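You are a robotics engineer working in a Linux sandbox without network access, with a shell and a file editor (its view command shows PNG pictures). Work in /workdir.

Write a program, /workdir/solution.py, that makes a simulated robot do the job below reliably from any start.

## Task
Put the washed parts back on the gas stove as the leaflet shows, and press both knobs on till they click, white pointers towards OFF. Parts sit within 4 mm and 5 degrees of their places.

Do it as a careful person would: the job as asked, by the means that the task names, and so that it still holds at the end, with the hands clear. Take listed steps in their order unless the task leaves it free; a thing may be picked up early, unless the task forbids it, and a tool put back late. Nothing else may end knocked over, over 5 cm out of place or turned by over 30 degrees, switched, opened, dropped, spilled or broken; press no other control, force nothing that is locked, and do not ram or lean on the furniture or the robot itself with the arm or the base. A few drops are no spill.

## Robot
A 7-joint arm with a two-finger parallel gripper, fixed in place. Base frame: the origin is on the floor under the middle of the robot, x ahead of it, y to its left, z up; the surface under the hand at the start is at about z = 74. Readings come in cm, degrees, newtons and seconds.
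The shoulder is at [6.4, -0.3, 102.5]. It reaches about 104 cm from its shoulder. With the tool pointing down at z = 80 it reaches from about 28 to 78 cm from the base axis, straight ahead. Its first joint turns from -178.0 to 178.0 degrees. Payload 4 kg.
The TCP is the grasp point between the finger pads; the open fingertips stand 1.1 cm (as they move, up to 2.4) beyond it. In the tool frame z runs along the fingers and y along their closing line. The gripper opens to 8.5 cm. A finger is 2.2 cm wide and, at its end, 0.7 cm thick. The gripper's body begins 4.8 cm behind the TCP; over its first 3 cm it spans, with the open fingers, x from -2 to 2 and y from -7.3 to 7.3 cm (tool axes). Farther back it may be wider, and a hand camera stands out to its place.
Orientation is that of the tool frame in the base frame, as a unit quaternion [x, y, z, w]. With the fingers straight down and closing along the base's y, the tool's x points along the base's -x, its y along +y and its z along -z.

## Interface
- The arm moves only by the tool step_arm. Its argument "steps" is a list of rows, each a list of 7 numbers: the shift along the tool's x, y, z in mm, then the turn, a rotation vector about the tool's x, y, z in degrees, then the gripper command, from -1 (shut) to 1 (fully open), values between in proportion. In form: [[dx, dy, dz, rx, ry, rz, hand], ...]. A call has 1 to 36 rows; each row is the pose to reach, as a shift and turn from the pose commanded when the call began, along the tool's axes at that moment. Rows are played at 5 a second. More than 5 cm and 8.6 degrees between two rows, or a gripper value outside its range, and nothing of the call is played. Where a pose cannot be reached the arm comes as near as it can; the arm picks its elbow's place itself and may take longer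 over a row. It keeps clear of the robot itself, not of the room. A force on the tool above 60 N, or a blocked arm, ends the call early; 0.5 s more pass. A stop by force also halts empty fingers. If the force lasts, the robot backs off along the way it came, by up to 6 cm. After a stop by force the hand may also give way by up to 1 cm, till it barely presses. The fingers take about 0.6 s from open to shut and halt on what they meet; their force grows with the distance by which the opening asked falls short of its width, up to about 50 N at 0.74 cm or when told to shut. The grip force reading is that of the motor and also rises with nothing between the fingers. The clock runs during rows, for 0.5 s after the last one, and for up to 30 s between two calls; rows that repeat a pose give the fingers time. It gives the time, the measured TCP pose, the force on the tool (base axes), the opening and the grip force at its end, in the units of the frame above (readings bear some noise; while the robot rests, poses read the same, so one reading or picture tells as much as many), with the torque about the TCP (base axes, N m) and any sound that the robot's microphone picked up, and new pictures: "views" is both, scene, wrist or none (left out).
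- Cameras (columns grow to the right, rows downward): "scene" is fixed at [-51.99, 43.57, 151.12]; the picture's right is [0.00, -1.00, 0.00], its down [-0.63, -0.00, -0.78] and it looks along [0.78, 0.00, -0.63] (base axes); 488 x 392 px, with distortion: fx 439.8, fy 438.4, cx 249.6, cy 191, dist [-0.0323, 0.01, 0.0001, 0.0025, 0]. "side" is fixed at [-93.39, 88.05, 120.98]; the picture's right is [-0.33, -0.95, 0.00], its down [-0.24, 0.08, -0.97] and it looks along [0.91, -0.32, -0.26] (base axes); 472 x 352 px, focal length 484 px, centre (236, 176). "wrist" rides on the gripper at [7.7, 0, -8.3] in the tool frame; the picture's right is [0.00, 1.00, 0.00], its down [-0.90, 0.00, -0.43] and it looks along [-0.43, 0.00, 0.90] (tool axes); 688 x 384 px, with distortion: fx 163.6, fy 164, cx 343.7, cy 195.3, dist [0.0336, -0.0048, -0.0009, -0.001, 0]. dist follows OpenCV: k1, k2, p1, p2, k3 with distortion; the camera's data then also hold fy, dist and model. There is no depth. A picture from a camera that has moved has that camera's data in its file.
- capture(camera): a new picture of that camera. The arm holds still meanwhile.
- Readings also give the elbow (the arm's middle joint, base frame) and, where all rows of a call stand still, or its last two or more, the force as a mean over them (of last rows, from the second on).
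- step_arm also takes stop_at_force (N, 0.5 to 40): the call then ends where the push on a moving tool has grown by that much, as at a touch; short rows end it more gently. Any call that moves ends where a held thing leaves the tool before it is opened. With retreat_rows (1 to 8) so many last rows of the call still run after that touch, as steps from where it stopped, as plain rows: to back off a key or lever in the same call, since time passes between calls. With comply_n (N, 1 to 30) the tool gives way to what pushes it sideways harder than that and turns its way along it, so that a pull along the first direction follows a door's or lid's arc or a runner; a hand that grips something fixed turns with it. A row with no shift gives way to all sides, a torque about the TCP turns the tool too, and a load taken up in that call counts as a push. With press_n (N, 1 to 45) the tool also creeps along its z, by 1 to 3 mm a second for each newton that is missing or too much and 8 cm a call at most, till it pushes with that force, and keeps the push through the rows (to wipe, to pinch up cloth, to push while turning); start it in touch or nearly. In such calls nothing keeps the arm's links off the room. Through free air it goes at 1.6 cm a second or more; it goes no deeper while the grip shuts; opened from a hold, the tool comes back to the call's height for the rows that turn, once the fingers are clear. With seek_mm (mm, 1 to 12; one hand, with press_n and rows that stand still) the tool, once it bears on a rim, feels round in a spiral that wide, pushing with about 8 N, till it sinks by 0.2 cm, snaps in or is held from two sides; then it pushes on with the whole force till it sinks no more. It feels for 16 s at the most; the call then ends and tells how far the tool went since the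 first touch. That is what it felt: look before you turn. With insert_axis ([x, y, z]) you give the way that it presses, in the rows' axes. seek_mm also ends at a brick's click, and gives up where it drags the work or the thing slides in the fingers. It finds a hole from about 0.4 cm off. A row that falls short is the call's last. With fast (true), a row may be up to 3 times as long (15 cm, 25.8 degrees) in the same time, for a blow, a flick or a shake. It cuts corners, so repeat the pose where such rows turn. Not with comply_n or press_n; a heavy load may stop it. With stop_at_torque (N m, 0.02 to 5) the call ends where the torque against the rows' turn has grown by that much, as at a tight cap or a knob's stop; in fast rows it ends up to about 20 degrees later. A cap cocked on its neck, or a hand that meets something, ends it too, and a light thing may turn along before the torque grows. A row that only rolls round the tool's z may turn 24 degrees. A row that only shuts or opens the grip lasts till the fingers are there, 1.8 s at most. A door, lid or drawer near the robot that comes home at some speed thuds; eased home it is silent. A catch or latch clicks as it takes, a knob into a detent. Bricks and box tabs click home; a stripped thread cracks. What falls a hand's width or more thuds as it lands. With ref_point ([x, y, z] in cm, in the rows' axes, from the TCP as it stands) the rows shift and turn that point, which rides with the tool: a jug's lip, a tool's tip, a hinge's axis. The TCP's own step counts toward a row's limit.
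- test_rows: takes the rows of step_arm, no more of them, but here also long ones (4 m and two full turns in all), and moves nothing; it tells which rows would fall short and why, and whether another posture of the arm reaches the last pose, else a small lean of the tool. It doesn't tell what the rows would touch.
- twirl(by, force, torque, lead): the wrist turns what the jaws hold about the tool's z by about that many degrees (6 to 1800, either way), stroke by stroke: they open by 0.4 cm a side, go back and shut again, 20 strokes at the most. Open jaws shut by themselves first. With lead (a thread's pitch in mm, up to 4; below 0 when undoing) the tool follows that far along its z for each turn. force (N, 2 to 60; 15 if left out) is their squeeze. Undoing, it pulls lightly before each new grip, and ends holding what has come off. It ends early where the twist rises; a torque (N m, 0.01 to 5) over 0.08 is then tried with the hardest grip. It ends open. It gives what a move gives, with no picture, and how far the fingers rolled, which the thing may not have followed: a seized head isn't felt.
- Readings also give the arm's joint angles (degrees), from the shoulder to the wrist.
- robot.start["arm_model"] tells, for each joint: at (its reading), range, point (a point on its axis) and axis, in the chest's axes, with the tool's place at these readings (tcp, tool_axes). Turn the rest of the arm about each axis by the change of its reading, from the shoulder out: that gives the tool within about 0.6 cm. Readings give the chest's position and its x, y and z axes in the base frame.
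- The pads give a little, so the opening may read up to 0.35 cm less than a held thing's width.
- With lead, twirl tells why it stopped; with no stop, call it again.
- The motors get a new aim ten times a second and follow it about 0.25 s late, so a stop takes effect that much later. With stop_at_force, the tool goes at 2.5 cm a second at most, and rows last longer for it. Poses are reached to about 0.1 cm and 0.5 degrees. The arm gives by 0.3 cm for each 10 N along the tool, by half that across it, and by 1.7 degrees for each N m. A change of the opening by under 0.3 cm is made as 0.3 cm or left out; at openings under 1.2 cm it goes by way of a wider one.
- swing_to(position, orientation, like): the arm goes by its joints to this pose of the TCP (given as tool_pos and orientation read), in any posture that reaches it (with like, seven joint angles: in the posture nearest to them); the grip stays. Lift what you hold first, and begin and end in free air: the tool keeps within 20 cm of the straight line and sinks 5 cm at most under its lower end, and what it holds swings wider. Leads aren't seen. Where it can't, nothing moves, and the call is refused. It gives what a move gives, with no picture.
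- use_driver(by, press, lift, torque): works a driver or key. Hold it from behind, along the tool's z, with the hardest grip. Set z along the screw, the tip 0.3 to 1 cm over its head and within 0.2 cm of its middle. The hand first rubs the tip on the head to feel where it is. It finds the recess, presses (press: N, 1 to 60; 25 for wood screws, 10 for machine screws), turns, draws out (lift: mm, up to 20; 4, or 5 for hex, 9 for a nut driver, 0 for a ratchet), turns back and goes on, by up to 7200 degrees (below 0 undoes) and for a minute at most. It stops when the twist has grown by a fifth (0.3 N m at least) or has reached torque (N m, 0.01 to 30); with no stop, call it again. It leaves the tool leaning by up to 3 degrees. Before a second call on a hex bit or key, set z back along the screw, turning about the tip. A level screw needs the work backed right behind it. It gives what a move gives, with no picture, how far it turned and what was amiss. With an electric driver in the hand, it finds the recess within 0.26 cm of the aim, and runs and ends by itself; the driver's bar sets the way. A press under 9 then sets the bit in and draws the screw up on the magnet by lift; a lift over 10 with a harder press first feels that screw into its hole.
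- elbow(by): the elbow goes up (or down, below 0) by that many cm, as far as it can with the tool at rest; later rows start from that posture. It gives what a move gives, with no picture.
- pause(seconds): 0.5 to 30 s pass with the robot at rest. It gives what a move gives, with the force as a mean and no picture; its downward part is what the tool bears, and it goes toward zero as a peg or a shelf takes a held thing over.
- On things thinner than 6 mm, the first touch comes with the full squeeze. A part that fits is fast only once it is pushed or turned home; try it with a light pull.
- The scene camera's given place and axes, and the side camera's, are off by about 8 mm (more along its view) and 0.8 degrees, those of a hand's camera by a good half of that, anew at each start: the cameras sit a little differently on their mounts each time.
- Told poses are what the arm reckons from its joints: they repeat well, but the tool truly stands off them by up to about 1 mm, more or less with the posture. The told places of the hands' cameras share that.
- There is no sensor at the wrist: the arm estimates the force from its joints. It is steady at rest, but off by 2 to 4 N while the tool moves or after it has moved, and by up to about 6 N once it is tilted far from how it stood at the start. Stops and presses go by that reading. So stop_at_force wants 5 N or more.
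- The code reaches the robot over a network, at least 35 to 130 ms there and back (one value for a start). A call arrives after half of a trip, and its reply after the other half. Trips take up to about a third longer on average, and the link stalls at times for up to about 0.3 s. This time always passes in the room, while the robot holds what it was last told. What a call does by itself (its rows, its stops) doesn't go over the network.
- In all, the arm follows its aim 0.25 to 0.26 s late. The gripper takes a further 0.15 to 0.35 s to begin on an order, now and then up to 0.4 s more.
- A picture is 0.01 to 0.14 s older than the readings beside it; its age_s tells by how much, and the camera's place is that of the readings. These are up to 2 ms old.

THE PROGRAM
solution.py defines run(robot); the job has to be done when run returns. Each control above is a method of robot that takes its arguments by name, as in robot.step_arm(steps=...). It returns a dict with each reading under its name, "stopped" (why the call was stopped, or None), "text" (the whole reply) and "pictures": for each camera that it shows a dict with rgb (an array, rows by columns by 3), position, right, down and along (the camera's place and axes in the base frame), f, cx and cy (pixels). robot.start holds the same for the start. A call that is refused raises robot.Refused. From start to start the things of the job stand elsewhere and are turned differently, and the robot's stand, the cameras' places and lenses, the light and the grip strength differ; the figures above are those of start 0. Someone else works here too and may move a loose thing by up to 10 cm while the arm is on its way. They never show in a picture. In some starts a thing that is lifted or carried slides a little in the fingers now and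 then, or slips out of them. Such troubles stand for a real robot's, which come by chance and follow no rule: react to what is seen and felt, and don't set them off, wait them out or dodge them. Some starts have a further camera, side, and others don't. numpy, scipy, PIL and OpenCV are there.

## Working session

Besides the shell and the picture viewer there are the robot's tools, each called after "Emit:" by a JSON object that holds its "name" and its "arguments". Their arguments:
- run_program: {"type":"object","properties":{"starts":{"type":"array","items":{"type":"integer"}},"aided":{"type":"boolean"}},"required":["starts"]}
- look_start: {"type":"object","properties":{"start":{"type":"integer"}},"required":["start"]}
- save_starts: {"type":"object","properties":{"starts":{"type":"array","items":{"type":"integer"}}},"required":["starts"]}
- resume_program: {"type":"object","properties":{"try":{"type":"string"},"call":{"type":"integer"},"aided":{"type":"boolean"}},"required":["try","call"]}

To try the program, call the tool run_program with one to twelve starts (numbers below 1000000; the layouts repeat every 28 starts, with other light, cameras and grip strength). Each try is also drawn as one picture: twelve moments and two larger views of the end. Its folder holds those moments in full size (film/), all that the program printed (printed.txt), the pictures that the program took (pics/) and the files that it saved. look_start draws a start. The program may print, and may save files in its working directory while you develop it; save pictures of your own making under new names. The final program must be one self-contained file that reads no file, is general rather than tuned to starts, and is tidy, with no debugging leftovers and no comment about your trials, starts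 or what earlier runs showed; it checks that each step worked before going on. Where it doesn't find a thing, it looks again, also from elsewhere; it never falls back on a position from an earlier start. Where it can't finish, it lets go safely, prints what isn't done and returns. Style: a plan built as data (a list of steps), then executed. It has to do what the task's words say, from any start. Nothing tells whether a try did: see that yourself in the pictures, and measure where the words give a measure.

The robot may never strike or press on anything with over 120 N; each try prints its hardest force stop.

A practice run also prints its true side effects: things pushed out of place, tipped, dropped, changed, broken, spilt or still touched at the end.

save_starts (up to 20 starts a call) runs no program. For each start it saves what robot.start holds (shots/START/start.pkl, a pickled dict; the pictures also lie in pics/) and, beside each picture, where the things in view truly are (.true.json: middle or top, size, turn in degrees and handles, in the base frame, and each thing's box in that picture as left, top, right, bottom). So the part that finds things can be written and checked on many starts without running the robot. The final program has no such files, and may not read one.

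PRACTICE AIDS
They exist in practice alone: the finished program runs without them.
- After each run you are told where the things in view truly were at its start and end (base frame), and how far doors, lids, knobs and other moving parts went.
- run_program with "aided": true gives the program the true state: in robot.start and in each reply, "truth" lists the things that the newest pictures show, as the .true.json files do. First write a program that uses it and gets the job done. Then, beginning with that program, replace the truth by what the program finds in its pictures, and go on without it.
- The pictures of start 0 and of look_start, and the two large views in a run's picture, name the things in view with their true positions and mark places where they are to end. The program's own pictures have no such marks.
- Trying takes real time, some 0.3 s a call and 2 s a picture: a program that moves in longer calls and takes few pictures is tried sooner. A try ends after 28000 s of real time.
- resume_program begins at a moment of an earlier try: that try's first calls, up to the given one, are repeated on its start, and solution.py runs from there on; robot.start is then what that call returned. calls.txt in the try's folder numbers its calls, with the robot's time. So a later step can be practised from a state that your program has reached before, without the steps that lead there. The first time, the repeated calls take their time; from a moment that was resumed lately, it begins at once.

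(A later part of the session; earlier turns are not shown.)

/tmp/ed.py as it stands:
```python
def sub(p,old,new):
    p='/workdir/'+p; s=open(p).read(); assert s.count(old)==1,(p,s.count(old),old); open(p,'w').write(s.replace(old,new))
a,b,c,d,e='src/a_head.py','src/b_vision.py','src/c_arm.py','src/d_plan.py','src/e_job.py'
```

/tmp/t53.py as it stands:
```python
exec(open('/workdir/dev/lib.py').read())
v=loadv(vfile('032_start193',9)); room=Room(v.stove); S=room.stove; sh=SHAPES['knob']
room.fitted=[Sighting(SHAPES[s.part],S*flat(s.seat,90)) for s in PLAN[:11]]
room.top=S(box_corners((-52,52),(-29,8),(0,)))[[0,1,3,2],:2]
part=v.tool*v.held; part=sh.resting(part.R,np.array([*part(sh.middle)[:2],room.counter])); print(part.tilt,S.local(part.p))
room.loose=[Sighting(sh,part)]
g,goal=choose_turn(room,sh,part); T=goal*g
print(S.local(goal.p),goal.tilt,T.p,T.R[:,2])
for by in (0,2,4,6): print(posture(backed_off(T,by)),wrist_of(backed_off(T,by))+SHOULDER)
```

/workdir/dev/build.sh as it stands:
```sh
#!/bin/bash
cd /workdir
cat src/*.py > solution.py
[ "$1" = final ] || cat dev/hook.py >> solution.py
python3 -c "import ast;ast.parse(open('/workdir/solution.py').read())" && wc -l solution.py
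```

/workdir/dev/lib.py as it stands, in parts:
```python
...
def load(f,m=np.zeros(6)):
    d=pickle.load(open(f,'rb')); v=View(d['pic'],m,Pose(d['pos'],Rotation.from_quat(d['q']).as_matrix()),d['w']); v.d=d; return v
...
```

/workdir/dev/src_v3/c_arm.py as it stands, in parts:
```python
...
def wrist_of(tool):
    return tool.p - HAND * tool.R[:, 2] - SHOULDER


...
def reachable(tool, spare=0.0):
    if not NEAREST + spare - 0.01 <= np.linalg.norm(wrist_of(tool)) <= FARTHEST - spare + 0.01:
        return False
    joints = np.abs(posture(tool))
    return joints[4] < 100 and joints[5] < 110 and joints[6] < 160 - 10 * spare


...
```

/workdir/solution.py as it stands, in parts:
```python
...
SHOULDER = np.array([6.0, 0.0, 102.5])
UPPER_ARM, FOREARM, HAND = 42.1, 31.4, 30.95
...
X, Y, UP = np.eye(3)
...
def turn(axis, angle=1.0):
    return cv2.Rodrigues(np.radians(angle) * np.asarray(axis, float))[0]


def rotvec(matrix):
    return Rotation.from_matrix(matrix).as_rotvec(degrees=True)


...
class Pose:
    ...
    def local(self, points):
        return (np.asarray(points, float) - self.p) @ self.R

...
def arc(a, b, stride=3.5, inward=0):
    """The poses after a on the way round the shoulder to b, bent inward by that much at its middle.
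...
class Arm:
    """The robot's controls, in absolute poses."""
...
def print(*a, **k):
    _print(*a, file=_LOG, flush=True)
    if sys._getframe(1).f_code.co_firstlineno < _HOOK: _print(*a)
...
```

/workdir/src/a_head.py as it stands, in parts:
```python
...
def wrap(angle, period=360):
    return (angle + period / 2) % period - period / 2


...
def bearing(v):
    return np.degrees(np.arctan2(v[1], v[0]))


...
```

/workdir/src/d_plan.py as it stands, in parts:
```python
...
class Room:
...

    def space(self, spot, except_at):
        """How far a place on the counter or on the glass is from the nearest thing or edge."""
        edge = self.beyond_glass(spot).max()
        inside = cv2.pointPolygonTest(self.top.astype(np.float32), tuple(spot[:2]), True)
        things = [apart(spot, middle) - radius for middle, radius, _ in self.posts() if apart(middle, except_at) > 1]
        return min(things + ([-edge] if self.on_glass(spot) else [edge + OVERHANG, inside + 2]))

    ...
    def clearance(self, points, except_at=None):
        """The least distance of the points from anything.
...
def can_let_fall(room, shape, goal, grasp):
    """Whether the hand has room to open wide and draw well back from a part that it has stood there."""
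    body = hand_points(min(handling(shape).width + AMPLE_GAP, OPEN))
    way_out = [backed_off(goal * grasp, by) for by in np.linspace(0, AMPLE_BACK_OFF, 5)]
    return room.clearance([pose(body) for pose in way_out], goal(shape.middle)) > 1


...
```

View /workdir/runs/032_start193/film.png

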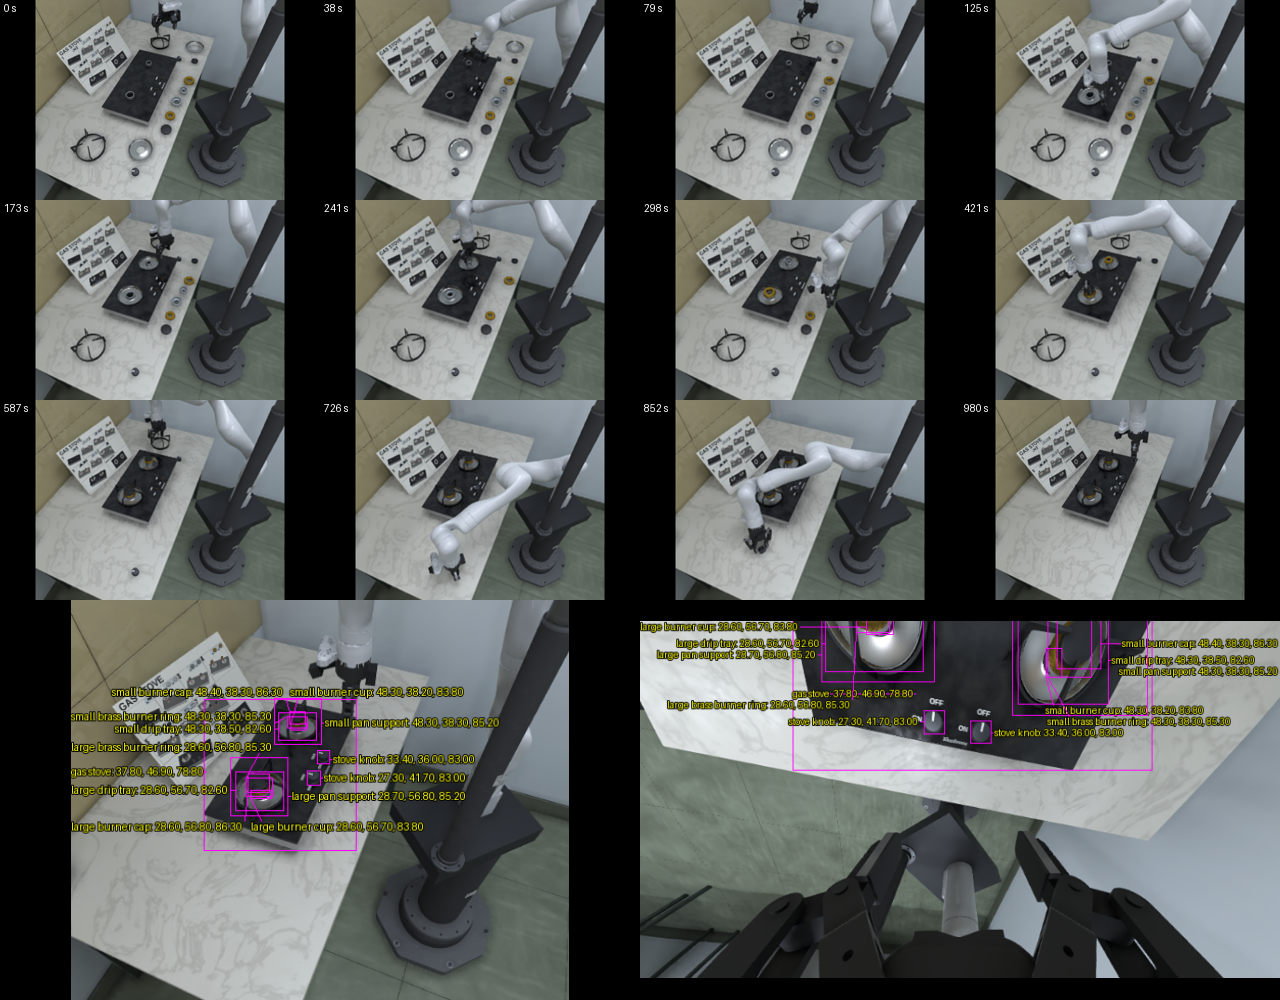

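```bash
cd /workdir && dev/build.sh final && cat >> solution.py <<'E'


def run(robot):
    arm = Arm(robot)
    def tool_of(j):
        j1, j2, _, j4, j5, j6, j7 = j
        up = turn(UP, j1) @ turn(Y, j2); fore = up @ turn(Y, j4)
        axes = fore @ turn(UP, -j5) @ turn(Y, j6) @ turn(UP, 180 - j7)
        return Pose(SHOULDER + UPPER_ARM * up[:, 2] + FOREARM * fore[:, 2] + HAND * axes[:, 2], axes)
    def test(j):
        T = tool_of(j); poses = arc(arm.tool, T, 8)
        poses = [poses[int(i)] for i in np.linspace(0, len(poses) - 1, min(30, len(poses)))]
        steps = [[*(10 * arm.tool.local(p.p)), *rotvec(arm.tool.R.T @ p.R), 1] for p in poses]
        try: r = robot.test_rows(steps=np.array(steps).tolist())["text"]
        except robot.Refused as ex: r = "REFUSED " + str(ex)
        print(j, T.p.round(1), len(steps), r[:260].replace("\n", " | "))
    for j1 in (122, 112, 100, 60, 0, -60, -100, -122):
        test([j1, 86, 0, 31, 60, 93, -121])
    test([122, 86, 0, 31, 0, 60, 0]); test([122, 60, 0, 60, 0, 60, 0]); test([140, 60, 0, 60, 0, 60, 0]); test([122, 86, 0, 31, -60, 93, 121])
E
```

```text
1581 solution.py
```

Emit:
{"name": "run_program", "arguments": {"starts": [193]}}

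```text
start 193: the program ran to its end; ended at 1 s after 12 calls; force stops 0; side effects: none; picture: runs/033_start193/film.png
truly, at the start (base frame, cm): gas stove middle [37.8, 46.9, 78.8], turned -43.0 degrees; large drip tray middle [59.3, -1.3, 74.8], turned 52.0 degrees; large burner cup middle [19.5, 32.7, 75.2], turned 92.0 degrees; large brass burner ring middle [31.4, 18.2, 74.9], turned 130.0 degrees; large burner cap middle [5.6, 45.5, 74.8], turned 153.0 degrees; large pan support middle [11.5, 84.1, 77.4], turned -2.0 degrees; small drip tray middle [0.5, 61.6, 74.8], turned -37.0 degrees; small burner cup middle [25.3, 25.3, 75.2], turned -30.0 degrees; small brass burner ring middle [12.5, 40.0, 74.9], turned -80.0 degrees; small burner cap middle [46.0, 6.2, 74.8], turned -41.0 degrees; small pan support middle [73.6, 19.9, 77.4], turned -95.0 degrees; stove knob middle [-8.9, 67.5, 75.1], turned -23.0 degrees; stove knob middle [52.2, 14.9, 75.1], turned 177.0 degrees
truly, at the end (base frame, cm): gas stove middle [37.8, 46.9, 78.8], turned -43.0 degrees; large drip tray middle [59.3, -1.3, 74.8], turned 52.0 degrees; large burner cup middle [19.5, 32.7, 75.2], turned 92.0 degrees; large brass burner ring middle [31.4, 18.2, 74.9], turned 130.0 degrees; large burner cap middle [5.6, 45.5, 74.8], turned 153.0 degrees; large pan support middle [11.5, 84.1, 77.4], turned -2.0 degrees; small drip tray middle [0.5, 61.6, 74.8], turned -37.0 degrees; small burner cup middle [25.3, 25.3, 75.2], turned -30.0 degrees; small brass burner ring middle [12.5, 40.0, 74.9], turned -80.0 degrees; small burner cap middle [46.0, 6.2, 74.8], turned -41.0 degrees; small pan support middle [73.6, 19.9, 77.4], turned -95.0 degrees; stove knob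 middle [-8.9, 67.5, 75.1], turned -23.0 degrees; stove knob middle [52.2, 14.9, 75.1], turned 177.0 degrees
.0, 14.0] degrees about the base axes)
[112, 86, 0, 31, 60, 93, -121] [ 7.8 67.1 78.1] 30 every row is in reach
[100, 86, 0, 31, 60, 93, -121] [21.7 65.2 78.1] 30 would fall short: row 30 (row 30: joint 4 at its end (1 is at the shoulder); short by 1.5 cm and 151.0 degrees; another posture of the arm reaches the last pose)
[60, 86, 0, 31, 60, 93, -121] [59.9 39.9 78.1] 30 would fall short: row 24, 25, 26, 27, 28, 29, 30 (row 24: joint 7 at its end (1 is at the shoulder); short by 0.5 cm and 134.0 degrees; another posture of the arm reaches the last pose)
[0, 86, 0, 31, 60, 93, -121] [ 67.5 -26.8  78.1] 30 would fall short: row 20, 21, 22, 23, 24, 25, 26, 27, 28, 29, 30 (row 20: joint 6, 7 at its end (1 is at the shoulder); short by 0.7 cm and 147.0 degrees; another posture of the arm reaches the last pose)
[-60, 86, 0, 31, 60, 93, -121] [ 13.6 -66.7  78.1] 30 would fall short: row 17, 18, 19, 20, 21, 22, 23, 24, 25, 26, 27, 28, 29, 30 (row 17: joint 6, 7 at its end (1 is at the shoulder); short by 2.1 cm and 161.0 degrees; another posture of the arm reaches the last pose)
[-100, 86, 0, 31, 60, 93, -121] [-31.  -55.9  78.1] 30 would fall short: row 15, 16, 17, 18, 19, 20, 21, 22, 23, 24, 25, 26, 27, 28, 29, 30 (row 15: joint 6, 7 at its end (1 is at the shoulder); short by 2.9 cm and 171.0 degrees; another posture of the arm reaches the last pose)
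[-122, 86, 0, 31, 60, 93, -121] [-49.3 -38.   78.1] 30 would fall short: row 15, 16, 17, 18, 19, 20, 21, 22, 23, 24, 25, 26, 27, 28, 29, 30 (row 15: joint 6, 7 at its end (1 is at the shoulder); short by 3.2 cm and 174.0 degrees; another posture of the arm reaches the last pose)
[122, 86, 0, 31, 0, 60, 0] [-31.9  60.7  60.3] 19 would fall short: row 19 (row 19: the arm would meet the robot's body; short by 2.0 cm and 1.0 degrees; no clear posture reaches the last pose from here; it does with the tool turned by [13.0, 8.0, 0.0] degrees about the base axes)
[122, 60, 0, 60, 0, 60, 0] [-27.7  54.   76.9] 18 every row is in reach
[140, 60, 0, 60, 0, 60, 0] [-42.8  40.9  76.9] 19 would fall short: row 18, 19 (row 18: the arm would meet the robot's body; short by 3.9 cm and 1.0 degrees; another posture of the arm reaches the last pose)
[122, 86, 0, 31, -60, 93, 121] [-49.3  38.   78.1] 17 would fall short: row 17 (row 17: the arm would meet the robot's body; short by 1.2 cm and 1.0 degrees; no clear posture reaches the last pose from here; it does with the tool turned by [-5.0, 10.0, -10.0] degrees about the base axes)
```

```bash
cd /workdir && head -c 700 runs/033_start193/printed.txt; echo; for f in runs/033_start193/pics/000_*.json runs/027_start19[0-2]/pics/000_scene.json; do python3 -c "
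import json,sys; d=json.load(open('$f')); print('$f',d['position'],d['along'])"; done; ls runs/033_start193/pics; ls shots | head -50 | tr '\n' ' '
```

```text
[122, 86, 0, 31, 60, 93, -121] [-3.9 66.4 78.1] 30 would fall short: row 29, 30 (row 29: the arm would meet the robot's body; short by 1.0 cm and 3.0 degrees; no clear posture reaches the last pose from here; it does with the tool turned by [6.0, 2.0, 14.0] degrees about the base axes)
[112, 86, 0, 31, 60, 93, -121] [ 7.8 67.1 78.1] 30 every row is in reach
[100, 86, 0, 31, 60, 93, -121] [21.7 65.2 78.1] 30 would fall short: row 30 (row 30: joint 4 at its end (1 is at the shoulder); short by 1.5 cm and 151.0 degrees; another posture of the arm reaches the last pose)
[60, 86, 0, 31, 60, 93, -121] [59.9 39.9 78.1] 30 would fall short: row 24, 25, 26, 27, 28, 29, 30 (row 24: joint 7 at its end 
runs/033_start193/pics/000_scene.json [-41.43, 68.14, 169.11] [0.5597, -0.2376, -0.7939]
runs/033_start193/pics/000_side.json [-93.07, 107.49, 115.35] [0.8634, -0.4587, -0.2102]
runs/033_start193/pics/000_wrist.json [33.98, 29.94, 117.36] [0.4309, -0.0003, -0.9025]
runs/027_start190/pics/000_scene.json [10.83, -52.24, 173.45] [0.4071, 0.4062, -0.8181]
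runs/027_start191/pics/000_scene.json [51.43, -54.45, 149.18] [0.0321, 0.7631, -0.6455]
runs/027_start192/pics/000_scene.json [-24.92, 65.28, 175.25] [0.4744, -0.2698, -0.8379]
000_scene.json
000_scene.png
000_side.json
000_side.png
000_wrist.json
000_wrist.png
0 1 10 11 12 13 14 15 16 17 18 19 2 20 21 22 23 24 25 26 27 3 4 5 6 7 8 9 
```

View /workdir/start0/pics/000_side.png

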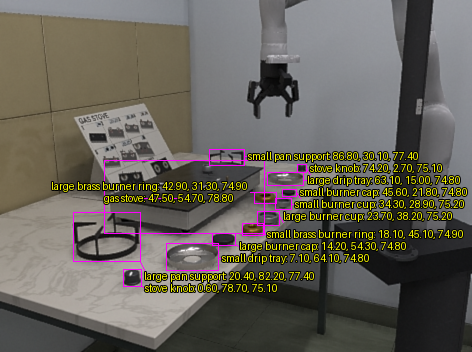

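```bash
cd /workdir && cat > /tmp/e2.py <<'E'
exec(open('/tmp/ed.py').read())
sub(d,'''    def space(self, spot, except_at):
''','''    def faces_counter(self, tool):
        """Whether the arm points to the known stretch of counter; farther round it may meet the camera's mast."""
        ahead = bearing(self.stove.p - SHOULDER)
        limits = wrap(bearing((self.top - SHOULDER[:2]).T) - ahead)
        return limits.min() - 5 < wrap(bearing(wrist_of(tool)) - ahead) < limits.max() + 5

    def space(self, spot, except_at):
''')
sub(d,'''    return room.clearance([pose(body) for pose in way_out], goal(shape.middle)) > 1
''','''    return (all(reachable(pose) and room.faces_counter(pose) for pose in way_out)
            and room.clearance([pose(body) for pose in way_out], goal(shape.middle)) > 1)
''')
E
python3 /tmp/e2.py && python3 /tmp/t53.py; nproc; for s in 1 2 3 4; do python3 /tmp/mc.py $s 25 knob,cup,ring,cap > /tmp/mc_$s.txt 2>&1 & done; wait; cat /tmp/mc_?.txt | cut -d' ' -f1 | sort | uniq -c; grep -h -E "FAIL|DRAG" /tmp/mc_?.txt; cat /tmp/mc_?.txt | awk '{print $NF}' | sort -n | tail -4
```

```text
95.7502189052562 [-41.41  -8.24  -5.99]
[-39.08 -11.85  -7.42] 10.824204671711813 [ 1.47 64.39 76.28] [ 0.25  0.87 -0.42]
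[108.32  64.34   0.   112.88 -35.42 -62.72   1.78] [-6.41 37.47 89.36]
[109.87  63.01   0.   116.11 -36.43 -64.3    0.57] [-6.92 35.73 90.21]
[111.55  61.71   0.   119.25 -37.59 -65.76  -0.65] [-7.43 33.99 91.05]
[113.37  60.45   0.   122.27 -38.91 -67.1   -1.88] [-7.93 32.25 91.9 ]
2
      7 DRAG
      1 FAIL
     72 OK
DRAG knob side 0 [26.6   0.9  -7.75] d 72 lean 33 [  2.4  -11.76   0.  ] then True 3s
DRAG large cup side 38 [-27.37 -11.45  -7.75] d 64 lean 21 [-4.32 11.2   0.  ] then True 2s
FAIL large cup side 180 [27.95  6.95 -7.75] d 75 None 1s
DRAG knob side 94 [ 27.36 -11.96  -7.75] d 53 lean 0 [ -0.82 -11.97   0.  ] then True 1s
DRAG knob glass 0 [-22.46   3.67   0.  ] d 74 lean 33 [2.39 5.5  0.  ] then True 1s
DRAG knob front 94 [-17.32 -16.94  -7.75] d 45 lean 15 [11.95 -1.13  0.  ] then False 2s
DRAG large cup side 0 [-27.24  -3.98  -7.75] d 72 lean 21 [-0.66  5.96  0.  ] then False 5s
DRAG knob glass 94 [4.31 0.56 0.  ] d 63 lean 0 [-0.41 -5.99  0.  ] then False 1s
2s
3s
3s
5s
```

```bash
cd /workdir && dev/build.sh final && cp solution.py dev/final_v4.py && rm -rf dev/src_v4 && cp -r src dev/src_v4 && awk 'length>120{print FILENAME": "FNR}' solution.py; python3 -m pyflakes solution.py 2>&1 | head; grep -n -E "open\(|pickle|truth|print\(" solution.py
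```

```text
1588 solution.py
python3.13: No module named pyflakes
1562:                print(f"{step.title}: {trouble}")
1565:                print(f"{step.title}: {trouble}")
1582:        print("All parts are back on the stove.")
1584:        print(f"Stopped: {trouble}. Not done: {', '.join(step.title for step in steps)}.")
1588:        print(f"The hand could not be drawn back: {trouble}.")
```

Emit:
{"name": "run_program", "arguments": {"starts": [215,216,217,199,200,201,202,203,204,205]}}

```text
start 215: the program ran to its end; ended at 615 s after 407 calls; force stops 0; side effects: none; picture: runs/034_start215/film.png
truly, at the start (base frame, cm): gas stove middle [46.4, 38.7, 78.8], turned -43.0 degrees; large drip tray middle [55.5, -0.9, 74.8], turned -44.0 degrees; large burner cup middle [24.8, 25.1, 75.2], turned -11.0 degrees; large brass burner ring middle [37.5, 10.6, 74.9], turned -115.0 degrees; large burner cap middle [12.5, 38.0, 74.8], turned -27.0 degrees; large pan support middle [25.8, 73.1, 77.4], turned -28.0 degrees; small drip tray middle [13.8, 59.4, 74.8], turned -42.0 degrees; small burner cup middle [30.8, 17.9, 75.2], turned 173.0 degrees; small brass burner ring middle [19.4, 32.1, 74.9], turned -50.0 degrees; small burner cap middle [45.3, 5.0, 74.8], turned -45.0 degrees; small pan support middle [76.8, 6.4, 77.4], turned -123.0 degrees; stove knob middle [7.0, 71.1, 75.1], turned -107.0 degrees; stove knob middle [72.3, -9.0, 75.1], turned 62.0 degrees
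truly, at the end (base frame, cm): gas stove middle [46.4, 38.7, 78.8], turned -43.0 degrees; large drip tray middle [37.0, 48.4, 82.6], turned -11.0 degrees; large burner cup middle [37.1, 48.6, 83.8], turned -8.0 degrees; large brass burner ring middle [37.1, 48.6, 85.3], turned -83.0 degrees; large burner cap middle [37.2, 48.5, 86.3], turned -54.0 degrees; large pan support middle [37.1, 48.5, 85.2], turned -43.0 degrees; small drip tray middle [56.9, 30.4, 82.6], turned -84.0 degrees; small burner cup middle [57.0, 30.2, 83.8], turned 161.0 degrees; small brass burner ring middle [57.0, 30.2, 85.3], turned -93.0 degrees; small burner cap middle [57.0, 30.2, 86.3], turned -28.0 degrees; small pan support middle [57.0, 30.2, 85.2], turned -42.0 degrees; stove knob middle [35.9, 33.5, 83.0], turned -42.0 degrees; stove knob middle [42.1, 27.8, 83.0], turned -42.0 degrees
All parts are back on the stove.

start 216: the program ran to its end; ended at 705 s after 444 calls; force stops 0; side effects: none; picture: runs/034_start216/film.png
truly, at the start (base frame, cm): gas stove middle [65.6, 10.8, 78.8], turned -91.0 degrees; large drip tray middle [52.1, -29.0, 74.8], turned -72.0 degrees; large burner cup middle [44.5, 12.9, 75.2], turned -104.0 degrees; large brass burner ring middle [43.3, -3.5, 74.9], turned -90.0 degrees; large burner cap middle [43.8, 35.1, 74.8], turned 142.0 degrees; large pan support middle [79.1, 48.7, 77.4], turned -12.0 degrees; small drip tray middle [43.6, 56.7, 74.8], turned 152.0 degrees; small burner cup middle [38.5, 4.6, 75.2], turned -68.0 degrees; small brass burner ring middle [43.9, 24.5, 74.9], turned -90.0 degrees; small burner cap middle [41.3, -12.8, 74.8], turned 61.0 degrees; small pan support middle [78.3, -34.8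, 77.4], turned 106.0 degrees; stove knob middle [65.1, 58.2, 75.1], turned 42.0 degrees; stove knob middle [60.5, -41.3, 75.1], turned -76.0 degrees
truly, at the end (base frame, cm): gas stove middle [65.6, 10.8, 78.8], turned -91.0 degrees; large drip tray middle [66.8, 24.3, 82.6], turned -1.0 degrees; large burner cup middle [66.8, 24.3, 83.8], turned -105.0 degrees; large brass burner ring middle [66.8, 24.3, 85.3], turned -61.0 degrees; large burner cap middle [66.8, 24.3, 86.3], turned 125.0 degrees; large pan support middle [66.7, 24.2, 85.2], turned -1.0 degrees; small drip tray middle [66.2, -2.8, 82.6], turned 90.0 degrees; small burner cup middle [66.3, -2.6, 83.8], turned -91.0 degrees; small brass burner ring middle [66.4, -2.7, 85.3], turned -116.0 degrees; small burner cap middle [66.5, -2.8, 86.3], turned 74.0 degrees; small pan support middle [66.3, -2.7, 85.2], turned 89.0 degrees; stove knob middle [54.7, 15.2, 83.0], turned -91.0 degrees; stove knob middle [54.6, 6.8, 83.0], turned -91.0 degrees
right pan support: it slipped out of the fingers
All parts are back on the stove.

start 217: the program ran to its end; ended at 631 s after 412 calls; force stops 0; side effects: none; picture: runs/034_start217/film.png
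truly, at the start (base frame, cm): gas stove middle [43.4, 52.1, 78.8], turned -46.0 degrees; large drip tray middle [55.5, 7.6, 74.8], turned -40.0 degrees; large burner cup middle [24.6, 38.2, 75.2], turned -35.0 degrees; large brass burner ring middle [37.8, 25.1, 74.9], turned -51.0 degrees; large burner cap middle [14.1, 50.6, 74.8], turned -45.0 degrees; large pan support middle [19.2, 84.8, 77.4], turned 172.0 degrees; small drip tray middle [1.6, 59.2, 74.8], turned -68.0 degrees; small burner cup middle [28.4, 28.8, 75.2], turned -75.0 degrees; small brass burner ring middle [19.0, 44.5, 74.9], turned 40.0 degrees; small burner cap middle [42.8, 17.7, 74.8], turned 136.0 degrees; small pan support middle [76.2, 31.1, 77.4], turned -23.0 degrees; stove knob middle [13.9, 64.9, 75.1], turned -23.0 degrees; stove knob middle [61.2, 23.8, 75.1], turned 116.0 degrees
truly, at the end (base frame, cm): gas stove middle [43.4, 52.1, 78.8], turned -46.0 degrees; large drip tray middle [34.7, 62.6, 82.6], turned 36.0 degrees; large burner cup middle [34.7, 62.4, 83.8], turned -36.0 degrees; large brass burner ring middle [34.7, 62.5, 85.3], turned -22.0 degrees; large burner cap middle [34.7, 62.4, 86.3], turned -61.0 degrees; large pan support middle [34.7, 62.5, 85.2], turned 134.0 degrees; small drip tray middle [53.4, 42.9, 82.6], turned -116.0 degrees; small burner cup middle [53.4, 43.0, 83.8], turned -77.0 degrees; small brass burner ring middle [53.3, 43.0, 85.3], turned 9.0 degrees; small burner cap middle [53.3, 42.9, 86.3], turned 149.0 degrees; small pan support middle [53.4, 43.0, 85.2], turned -46.0 degrees; stove knob middle [32.6, 47.5, 83.0], turned -47.0 degrees; stove knob middle [38.4, 41.5, 83.0], turned -47.0 degrees
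right drip tray: it is no longer where it was seen
All parts are back on the stove.

start 199: the program ran to its end; ended at 674 s after 425 calls; force stops 0; side effects: none; picture: runs/034_start199/film.png
truly, at the start (base frame, cm): gas stove middle [54.1, 44.4, 78.8], turned -43.0 degrees; large drip tray middle [68.9, 2.9, 74.8], turned 94.0 degrees; large burner cup middle [37.5, 28.7, 75.2], turned -126.0 degrees; large brass burner ring middle [46.7, 12.0, 74.9], turned -135.0 degrees; large burner cap middle [19.4, 44.0, 74.8], turned -57.0 degrees; large pan support middle [27.0, 76.8, 77.4], turned -94.0 degrees; small drip tray middle [14.4, 55.0, 74.8], turned 43.0 degrees; small burner cup middle [42.5, 18.7, 75.2], turned 38.0 degrees; small brass burner ring middle [30.8, 36.3, 74.9], turned 132.0 degrees; small burner cap middle [51.7, 4.9, 74.8], turned -56.0 degrees; small pan support middle [86.8, 21.0, 77.4], turned -25.0 degrees; stove knob middle [8.7, 64.7, 75.1], turned -103.0 degrees; stove knob middle [78.0, -10.8, 75.1], turned 0.0 degrees
truly, at the end (base frame, cm): gas stove middle [54.1, 44.4, 78.8], turned -43.0 degrees; large drip tray middle [44.7, 54.2, 82.6], turned 158.0 degrees; large burner cup middle [44.8, 54.3, 83.8], turned -109.0 degrees; large brass burner ring middle [44.8, 54.3, 85.3], turned -103.0 degrees; large burner cap middle [44.9, 54.3, 86.3], turned -67.0 degrees; large pan support middle [44.7, 54.3, 85.2], turned -133.0 degrees; small drip tray middle [64.5, 36.0, 82.6], turned 15.0 degrees; small burner cup middle [64.6, 35.9, 83.8], turned 84.0 degrees; small brass burner ring middle [64.6, 35.9, 85.3], turned 104.0 degrees; small burner cap middle [64.7, 35.9, 86.3], turned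 -34.0 degrees; small pan support middle [64.6, 35.9, 85.2], turned 47.0 degrees; stove knob middle [43.6, 39.2, 83.0], turned -43.0 degrees; stove knob middle [49.7, 33.5, 83.0], turned -43.0 degrees
left burner cap: it is no longer where it was seen
All parts are back on the stove.

start 200: the program ran to its end; ended at 625 s after 425 calls; force stops 0; side effects: none; picture: runs/034_start200/film.png
truly, at the start (base frame, cm): gas stove middle [61.8, 1.7, 78.8], turned -89.0 degrees; large drip tray middle [38.2, -38.8, 74.8], turned -89.0 degrees; large burner cup middle [38.4, 5.2, 75.2], turned -76.0 degrees; large brass burner ring middle [37.2, -12.5, 74.9], turned -101.0 degrees; large burner cap middle [38.2, 30.0, 74.8], turned 114.0 degrees; large pan support middle [67.2, 42.1, 77.4], turned 91.0 degrees; small drip tray middle [39.1, 43.7, 74.8], turned 166.0 degrees; small burner cup middle [40.4, -2.9, 75.2], turned -95.0 degrees; small brass burner ring middle [37.4, 17.5, 74.9], turned -105.0 degrees; small burner cap middle [37.6, -21.5, 74.8], turned -136.0 degrees; small pan support middle [64.4, -41.6, 77.4], turned 109.0 degrees; stove knob middle [54.9, 50.9, 75.1], turned 91.0 degrees; stove knob middle [49.9, -48.6, 75.1], turned -68.0 degrees
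truly, at the end (base frame, cm): gas stove middle [61.8, 1.7, 78.8], turned -89.0 degrees; large drip tray middle [62.4, 15.2, 82.6], turned -12.0 degrees; large burner cup middle [62.4, 15.3, 83.8], turned -74.0 degrees; large brass burner ring middle [62.4, 15.2, 85.3], turned -70.0 degrees; large burner cap middle [62.5, 15.2, 86.3], turned 86.0 degrees; large pan support middle [62.4, 15.2, 85.2], turned 91.0 degrees; small drip tray middle [62.9, -11.8, 82.6], turned 91.0 degrees; small burner cup middle [62.9, -11.8, 83.8], turned -108.0 degrees; small brass burner ring middle [63.0, -11.8, 85.3], turned -148.0 degrees; small burner cap middle [63.1, -11.9, 86.3], turned -119.0 degrees; small pan support middle [63.0, -11.8, 85.2], turned -179.0 degrees; stove knob middle [50.7, 5.6, 83.0], turned -89.0 degrees; stove knob middle [50.9, -2.8, 83.0], turned -88.0 degrees
right burner cup: it is no longer where it was seen
All parts are back on the stove.

start 201: the program ran to its end; ended at 688 s after 429 calls; force stops 0; side effects: none; picture: runs/034_start201/film.png
truly, at the start (base frame, cm): gas stove middle [46.0, 40.7, 78.8], turned -46.0 degrees; large drip tray middle [65.5, -1.3, 74.8], turned -45.0 degrees; large burner cup middle [28.6, 29.5, 75.2], turned -141.0 degrees; large brass burner ring middle [40.4, 13.6, 74.9], turned -75.0 degrees; large burner cap middle [11.5, 40.9, 74.8], turned -52.0 degrees; large pan support middle [23.1, 67.1, 77.4], turned -45.0 degrees; small drip tray middle [4.0, 56.1, 74.8], turned 32.0 degrees; small burner cup middle [30.9, 18.6, 75.2], turned -37.0 degrees; small brass burner ring middle [21.1, 35.7, 74.9], turned -67.0 degrees; small burner cap middle [53.2, 5.3, 74.8], turned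 -39.0 degrees; small pan support middle [80.4, 10.7, 77.4], turned 83.0 degrees; stove knob middle [8.8, 75.8, 75.1], turned -67.0 degrees; stove knob middle [65.1, 16.3, 75.1], turned -14.0 degrees
truly, at the end (base frame, cm): gas stove middle [46.0, 40.7, 78.8], turned -46.0 degrees; large drip tray middle [37.1, 50.9, 82.6], turned 28.0 degrees; large burner cup middle [37.2, 50.9, 83.8], turned -127.0 degrees; large brass burner ring middle [37.2, 51.0, 85.3], turned -31.0 degrees; large burner cap middle [37.2, 51.0, 86.3], turned -67.0 degrees; large pan support middle [37.3, 50.9, 85.2], turned -46.0 degrees; small drip tray middle [56.2, 31.8, 82.6], turned -13.0 degrees; small burner cup middle [56.1, 31.7, 83.8], turned -38.0 degrees; small brass burner ring middle [56.1, 31.7, 85.3], turned -97.0 degrees; small burner cap middle [56.1, 31.7, 86.3], turned -9.0 degrees; small pan support middle [56.2, 31.7, 85.2], turned 135.0 degrees; stove knob middle [41.1, 30.0, 83.0], turned -46.0 degrees; stove knob middle [35.2, 36.0, 83.0], turned -45.0 degrees
left drip tray: the fingers met something on their way down
All parts are back on the stove.

start 202: the program ran to its end; ended at 823 s after 469 calls; force stops 0; side effects: none; picture: runs/034_start202/film.png
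truly, at the start (base frame, cm): gas stove middle [42.3, 55.7, 78.8], turned -45.0 degrees; large drip tray middle [41.6, 15.9, 74.8], turned 39.0 degrees; large burner cup middle [18.1, 39.5, 75.2], turned -34.0 degrees; large brass burner ring middle [34.9, 29.0, 74.9], turned -47.0 degrees; large burner cap middle [9.8, 56.7, 74.8], turned -12.0 degrees; large pan support middle [15.6, 80.9, 77.4], turned -41.0 degrees; small drip tray middle [0.2, 65.1, 74.8], turned 130.0 degrees; small burner cup middle [26.0, 31.0, 75.2], turned -40.0 degrees; small brass burner ring middle [21.7, 48.3, 74.9], turned -51.0 degrees; small burner cap middle [30.8, 21.9, 74.8], turned -42.0 degrees; small pan support middle [72.1, 34.3, 77.4], turned -62.0 degrees; stove knob middle [-12.0, 72.0, 75.1], turned 13.0 degrees; stove knob middle [70.0, 16.3, 75.1], turned 153.0 degrees
truly, at the end (base frame, cm): gas stove middle [42.3, 55.7, 78.8], turned -45.0 degrees; large drip tray middle [33.4, 65.9, 82.6], turned 128.0 degrees; large burner cup middle [33.5, 66.0, 83.8], turned -109.0 degrees; large brass burner ring middle [33.5, 66.0, 85.3], turned -92.0 degrees; large burner cap middle [33.5, 66.0, 86.3], turned -27.0 degrees; large pan support middle [33.5, 66.0, 85.2], turned -46.0 degrees; small drip tray middle [52.4, 46.9, 82.6], turned 85.0 degrees; small burner cup middle [52.4, 46.8, 83.8], turned -55.0 degrees; small brass burner ring middle [52.4, 46.9, 85.3], turned -85.0 degrees; small burner cap middle [52.4, 46.9, 86.3], turned -40.0 degrees; small pan support middle [52.4, 46.8, 85.2], turned -45.0 degrees; stove knob middle [31.6, 51.0, 83.0], turned -46.0 degrees; stove knob middle [37.4, 45.0, 83.0], turned -48.0 degrees
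right drip tray: it slipped out of the fingers
left burner cap: it is no longer where it was seen
left pan support: it slipped out of the fingers
All parts are back on the stove.

start 203: the program ran to its end; ended at 605 s after 408 calls; force stops 0; side effects: none; picture: runs/034_start203/film.png
truly, at the start (base frame, cm): gas stove middle [46.4, 46.4, 78.8], turned -45.0 degrees; large drip tray middle [62.3, 13.1, 74.8], turned -151.0 degrees; large burner cup middle [30.1, 34.4, 75.2], turned -18.0 degrees; large brass burner ring middle [41.9, 22.6, 74.9], turned -46.0 degrees; large burner cap middle [16.7, 45.5, 74.8], turned -64.0 degrees; large pan support middle [25.3, 78.5, 77.4], turned 168.0 degrees; small drip tray middle [7.9, 63.9, 74.8], turned -51.0 degrees; small burner cup middle [28.8, 23.9, 75.2], turned 33.0 degrees; small brass burner ring middle [20.0, 37.2, 74.9], turned -42.0 degrees; small burner cap middle [42.8, 12.5, 74.8], turned -45.0 degrees; small pan support middle [79.2, 26.1, 77.4], turned 71.0 degrees; stove knob middle [-1.0, 77.8, 75.1], turned 37.0 degrees; stove knob middle [73.9, 7.5, 75.1], turned 105.0 degrees
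truly, at the end (base frame, cm): gas stove middle [46.4, 46.4, 78.8], turned -45.0 degrees; large drip tray middle [37.6, 56.6, 82.6], turned -108.0 degrees; large burner cup middle [37.5, 56.7, 83.8], turned -17.0 degrees; large brass burner ring middle [37.5, 56.6, 85.3], turned -1.0 degrees; large burner cap middle [37.5, 56.6, 86.3], turned -80.0 degrees; large pan support middle [37.5, 56.6, 85.2], turned 135.0 degrees; small drip tray middle [56.7, 37.5, 82.6], turned -112.0 degrees; small burner cup middle [56.6, 37.5, 83.8], turned 18.0 degrees; small brass burner ring middle [56.6, 37.4, 85.3], turned -72.0 degrees; small burner cap middle [56.6, 37.5, 86.3], turned -29.0 degrees; small pan support middle [56.7, 37.4, 85.2], turned 135.0 degrees; stove knob middle [41.6, 35.6, 83.0], turned -44.0 degrees; stove knob middle [35.6, 41.6, 83.0], turned -45.0 degrees
All parts are back on the stove.

start 204: the program ran to its end; ended at 821 s after 488 calls; force stops 0; side effects: none; picture: runs/034_start204/film.png
truly, at the start (base frame, cm): gas stove middle [54.9, 41.1, 78.8], turned -45.0 degrees; large drip tray middle [65.9, -1.5, 74.8], turned -37.0 degrees; large burner cup middle [39.4, 29.1, 75.2], turned -51.0 degrees; large brass burner ring middle [48.0, 13.5, 74.9], turned -69.0 degrees; large burner cap middle [24.2, 40.9, 74.8], turned -42.0 degrees; large pan support middle [27.4, 69.2, 77.4], turned 81.0 degrees; small drip tray middle [15.5, 49.9, 74.8], turned -153.0 degrees; small burner cup middle [37.7, 18.9, 75.2], turned 115.0 degrees; small brass burner ring middle [27.5, 31.7, 74.9], turned -21.0 degrees; small burner cap middle [55.6, 5.2, 74.8], turned 114.0 degrees; small pan support middle [82.1, 12.5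, 77.4], turned 91.0 degrees; stove knob middle [6.1, 58.8, 75.1], turned 108.0 degrees; stove knob middle [70.7, -13.9, 75.1], turned 38.0 degrees
truly, at the end (base frame, cm): gas stove middle [54.9, 41.1, 78.8], turned -45.0 degrees; large drip tray middle [46.0, 51.1, 82.6], turned 8.0 degrees; large burner cup middle [46.1, 51.3, 83.8], turned -56.0 degrees; large brass burner ring middle [46.0, 51.3, 85.3], turned -39.0 degrees; large burner cap middle [46.1, 51.2, 86.3], turned -57.0 degrees; large pan support middle [46.0, 51.3, 85.2], turned 45.0 degrees; small drip tray middle [65.1, 32.2, 82.6], turned 176.0 degrees; small burner cup middle [65.1, 32.1, 83.8], turned 115.0 degrees; small brass burner ring middle [65.0, 32.1, 85.3], turned -50.0 degrees; small burner cap middle [65.0, 32.2, 86.3], turned 128.0 degrees; small pan support middle [65.1, 32.2, 85.2], turned 135.0 degrees; stove knob middle [44.1, 36.3, 83.0], turned -46.0 degrees; stove knob middle [50.1, 30.4, 83.0], turned -44.0 degrees
left burner cup: it slipped out of the fingers
left pan support: it slipped out of the fingers
right knob: it slipped out of the fingers
All parts are back on the stove.

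start 205: the program ran to its end; ended at 732 s after 447 calls; force stops 0; side effects: none; picture: runs/034_start205/film.png
truly, at the start (base frame, cm): gas stove middle [71.8, 5.5, 78.8], turned -87.0 degrees; large drip tray middle [59.9, -28.8, 74.8], turned 4.0 degrees; large burner cup middle [49.8, 11.9, 75.2], turned -101.0 degrees; large brass burner ring middle [49.6, 0.2, 74.9], turned -6.0 degrees; large burner cap middle [50.5, 33.4, 74.8], turned 70.0 degrees; large pan support middle [81.6, 42.4, 77.4], turned -83.0 degrees; small drip tray middle [48.7, 54.5, 74.8], turned 159.0 degrees; small burner cup middle [49.0, -17.6, 75.2], turned -7.0 degrees; small brass burner ring middle [47.5, 20.1, 74.9], turned 172.0 degrees; small burner cap middle [64.8, -42.4, 74.8], turned -179.0 degrees; small pan support middle [80.7, -33.1, 77.4], turned -60.0 degrees; stove knob middle [61.5, 39.8, 75.1], turned 115.0 degrees; stove knob middle [47.4, -44.0, 75.1], turned -29.0 degrees
truly, at the end (base frame, cm): gas stove middle [71.8, 5.5, 78.8], turned -87.0 degrees; large drip tray middle [72.0, 19.2, 82.6], turned 36.0 degrees; large burner cup middle [72.0, 19.1, 83.8], turned -97.0 degrees; large brass burner ring middle [72.0, 19.1, 85.3], turned 12.0 degrees; large burner cap middle [72.0, 19.1, 86.3], turned 73.0 degrees; large pan support middle [72.0, 19.1, 85.2], turned -87.0 degrees; small drip tray middle [73.5, -7.9, 82.6], turned 107.0 degrees; small burner cup middle [73.5, -7.9, 83.8], turned 11.0 degrees; small brass burner ring middle [73.5, -8.0, 85.3], turned 144.0 degrees; small burner cap middle [73.5, -8.0, 86.3], turned -146.0 degrees; small pan support middle [73.5, -7.9, 85.2], turned 3.0 degrees; stove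 knob middle [60.6, 9.1, 83.0], turned -87.0 degrees; stove knob middle [61.1, 0.7, 83.0], turned -87.0 degrees
right drip tray: it slipped out of the fingers
All parts are back on the stove.
```

```bash
cd /workdir && cmp solution.py dev/final_v4.py && cat > /tmp/t54.py <<'E'
import numpy as np
R={215:((46.4,38.7,-43),[(37.0,48.4),(37.1,48.6),(37.1,48.6),(37.2,48.5),(37.1,48.5)],[(56.9,30.4),(57,30.2),(57,30.2),(57,30.2),(57,30.2)],[(35.9,33.5),(42.1,27.8)],[-43,-42],[-42,-42]),
216:((65.6,10.8,-91),[(66.8,24.3)]*4+[(66.7,24.2)],[(66.2,-2.8),(66.3,-2.6),(66.4,-2.7),(66.5,-2.8),(66.3,-2.7)],[(54.7,15.2),(54.6,6.8)],[-1,89],[-91,-91]),
217:((43.4,52.1,-46),[(34.7,62.6),(34.7,62.4),(34.7,62.5),(34.7,62.4),(34.7,62.5)],[(53.4,42.9),(53.4,43),(53.3,43),(53.3,42.9),(53.4,43)],[(32.6,47.5),(38.4,41.5)],[134,-46],[-47,-47]),
199:((54.1,44.4,-43),[(44.7,54.2),(44.8,54.3),(44.8,54.3),(44.9,54.3),(44.7,54.3)],[(64.5,36),(64.6,35.9),(64.6,35.9),(64.7,35.9),(64.6,35.9)],[(43.6,39.2),(49.7,33.5)],[-133,47],[-43,-43]),
200:((61.8,1.7,-89),[(62.4,15.2),(62.4,15.3),(62.4,15.2),(62.5,15.2),(62.4,15.2)],[(62.9,-11.8),(62.9,-11.8),(63,-11.8),(63.1,-11.9),(63,-11.8)],[(50.7,5.6),(50.9,-2.8)],[91,-179],[-89,-88]),
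201:((46,40.7,-46),[(37.1,50.9),(37.2,50.9),(37.2,51),(37.2,51),(37.3,50.9)],[(56.2,31.8),(56.1,31.7),(56.1,31.7),(56.1,31.7),(56.2,31.7)],[(35.2,36),(41.1,30)],[-46,135],[-46,-45]),
202:((42.3,55.7,-45),[(33.4,65.9)]+[(33.5,66)]*4,[(52.4,46.9),(52.4,46.8),(52.4,46.9),(52.4,46.9),(52.4,46.8)],[(31.6,51),(37.4,45)],[-46,-45],[-46,-48]),
203:((46.4,46.4,-45),[(37.6,56.6),(37.5,56.7),(37.5,56.6),(37.5,56.6),(37.5,56.6)],[(56.7,37.5),(56.6,37.5),(56.6,37.4),(56.6,37.5),(56.7,37.4)],[(35.6,41.6),(41.6,35.6)],[135,135],[-44,-45]),
204:((54.9,41.1,-45),[(46,51.1),(46.1,51.3),(46,51.3),(46.1,51.2),(46,51.3)],[(65.1,32.2),(65.1,32.1),(65,32.1),(65,32.2),(65.1,32.2)],[(44.1,36.3),(50.1,30.4)],[45,135],[-46,-44]),
205:((71.8,5.5,-87),[(72,19.2)]+[(72,19.1)]*4,[(73.5,-7.9),(73.5,-7.9),(73.5,-8),(73.5,-8),(73.5,-7.9)],[(60.6,9.1),(61.1,.7)],[-87,3],[-87,-87])}
for k,((x,y,yaw),L,Rr,K,sy,ky) in R.items():
    a=np.radians(yaw); M=np.array([[np.cos(a),-np.sin(a)],[np.sin(a),np.cos(a)]]); seat=lambda u,v:np.array([x,y])+M@[u,v+.93]
    e=[np.linalg.norm(np.array(L)-seat(-13.5,0),axis=1).max(),np.linalg.norm(np.array(Rr)-seat(13.5,0),axis=1).max(),np.linalg.norm(np.array(K)-[seat(-4.2,-11.87),seat(4.2,-11.87)],axis=1).max()]
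    print(k,'worst mm',np.round(10*np.array(e),1),'support deg',[(s-yaw+45)%90-45 for s in sy],'knob deg',[s-yaw for s in ky])
E
python3 /tmp/t54.py; cat runs/034_*/printed.txt | sed 's/^[^:]*: //' | sort | uniq -c
```

```text
215 worst mm [2.5 2.3 1. ] support deg [0, 1] knob deg [1, 1]
216 worst mm [1.  2.2 0.4] support deg [0, 0] knob deg [0, 0]
217 worst mm [1.4 2.  0.5] support deg [0, 0] knob deg [-1, -1]
199 worst mm [1.8 1.7 0.7] support deg [0, 0] knob deg [0, 0]
200 worst mm [1.3 1.8 1.4] support deg [0, 0] knob deg [0, 1]
201 worst mm [2.5 2.3 1.2] support deg [0, 1] knob deg [0, 1]
202 worst mm [1.3 1.4 1.3] support deg [-1, 0] knob deg [-1, -3]
203 worst mm [1.  1.5 1. ] support deg [0, 0] knob deg [1, 0]
204 worst mm [2.  1.5 1. ] support deg [0, 0] knob deg [-1, 1]
205 worst mm [1.7 0.9 0.6] support deg [0, 0] knob deg [0, 0]
     10 All parts are back on the stove.
      4 it is no longer where it was seen
      7 it slipped out of the fingers
      1 the fingers met something on their way down
```

View /workdir/runs/034_start202/film.png

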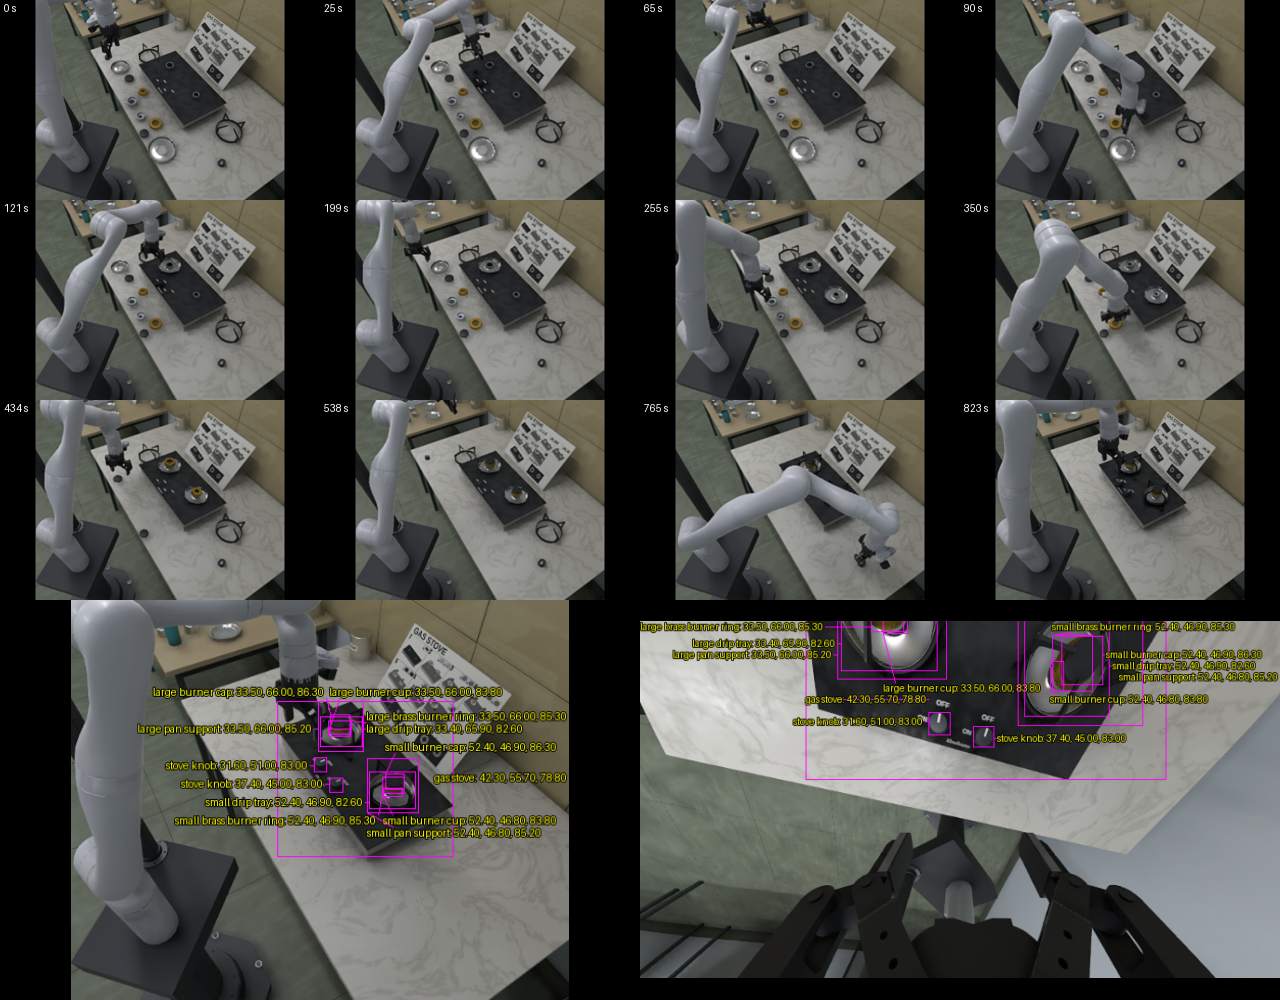

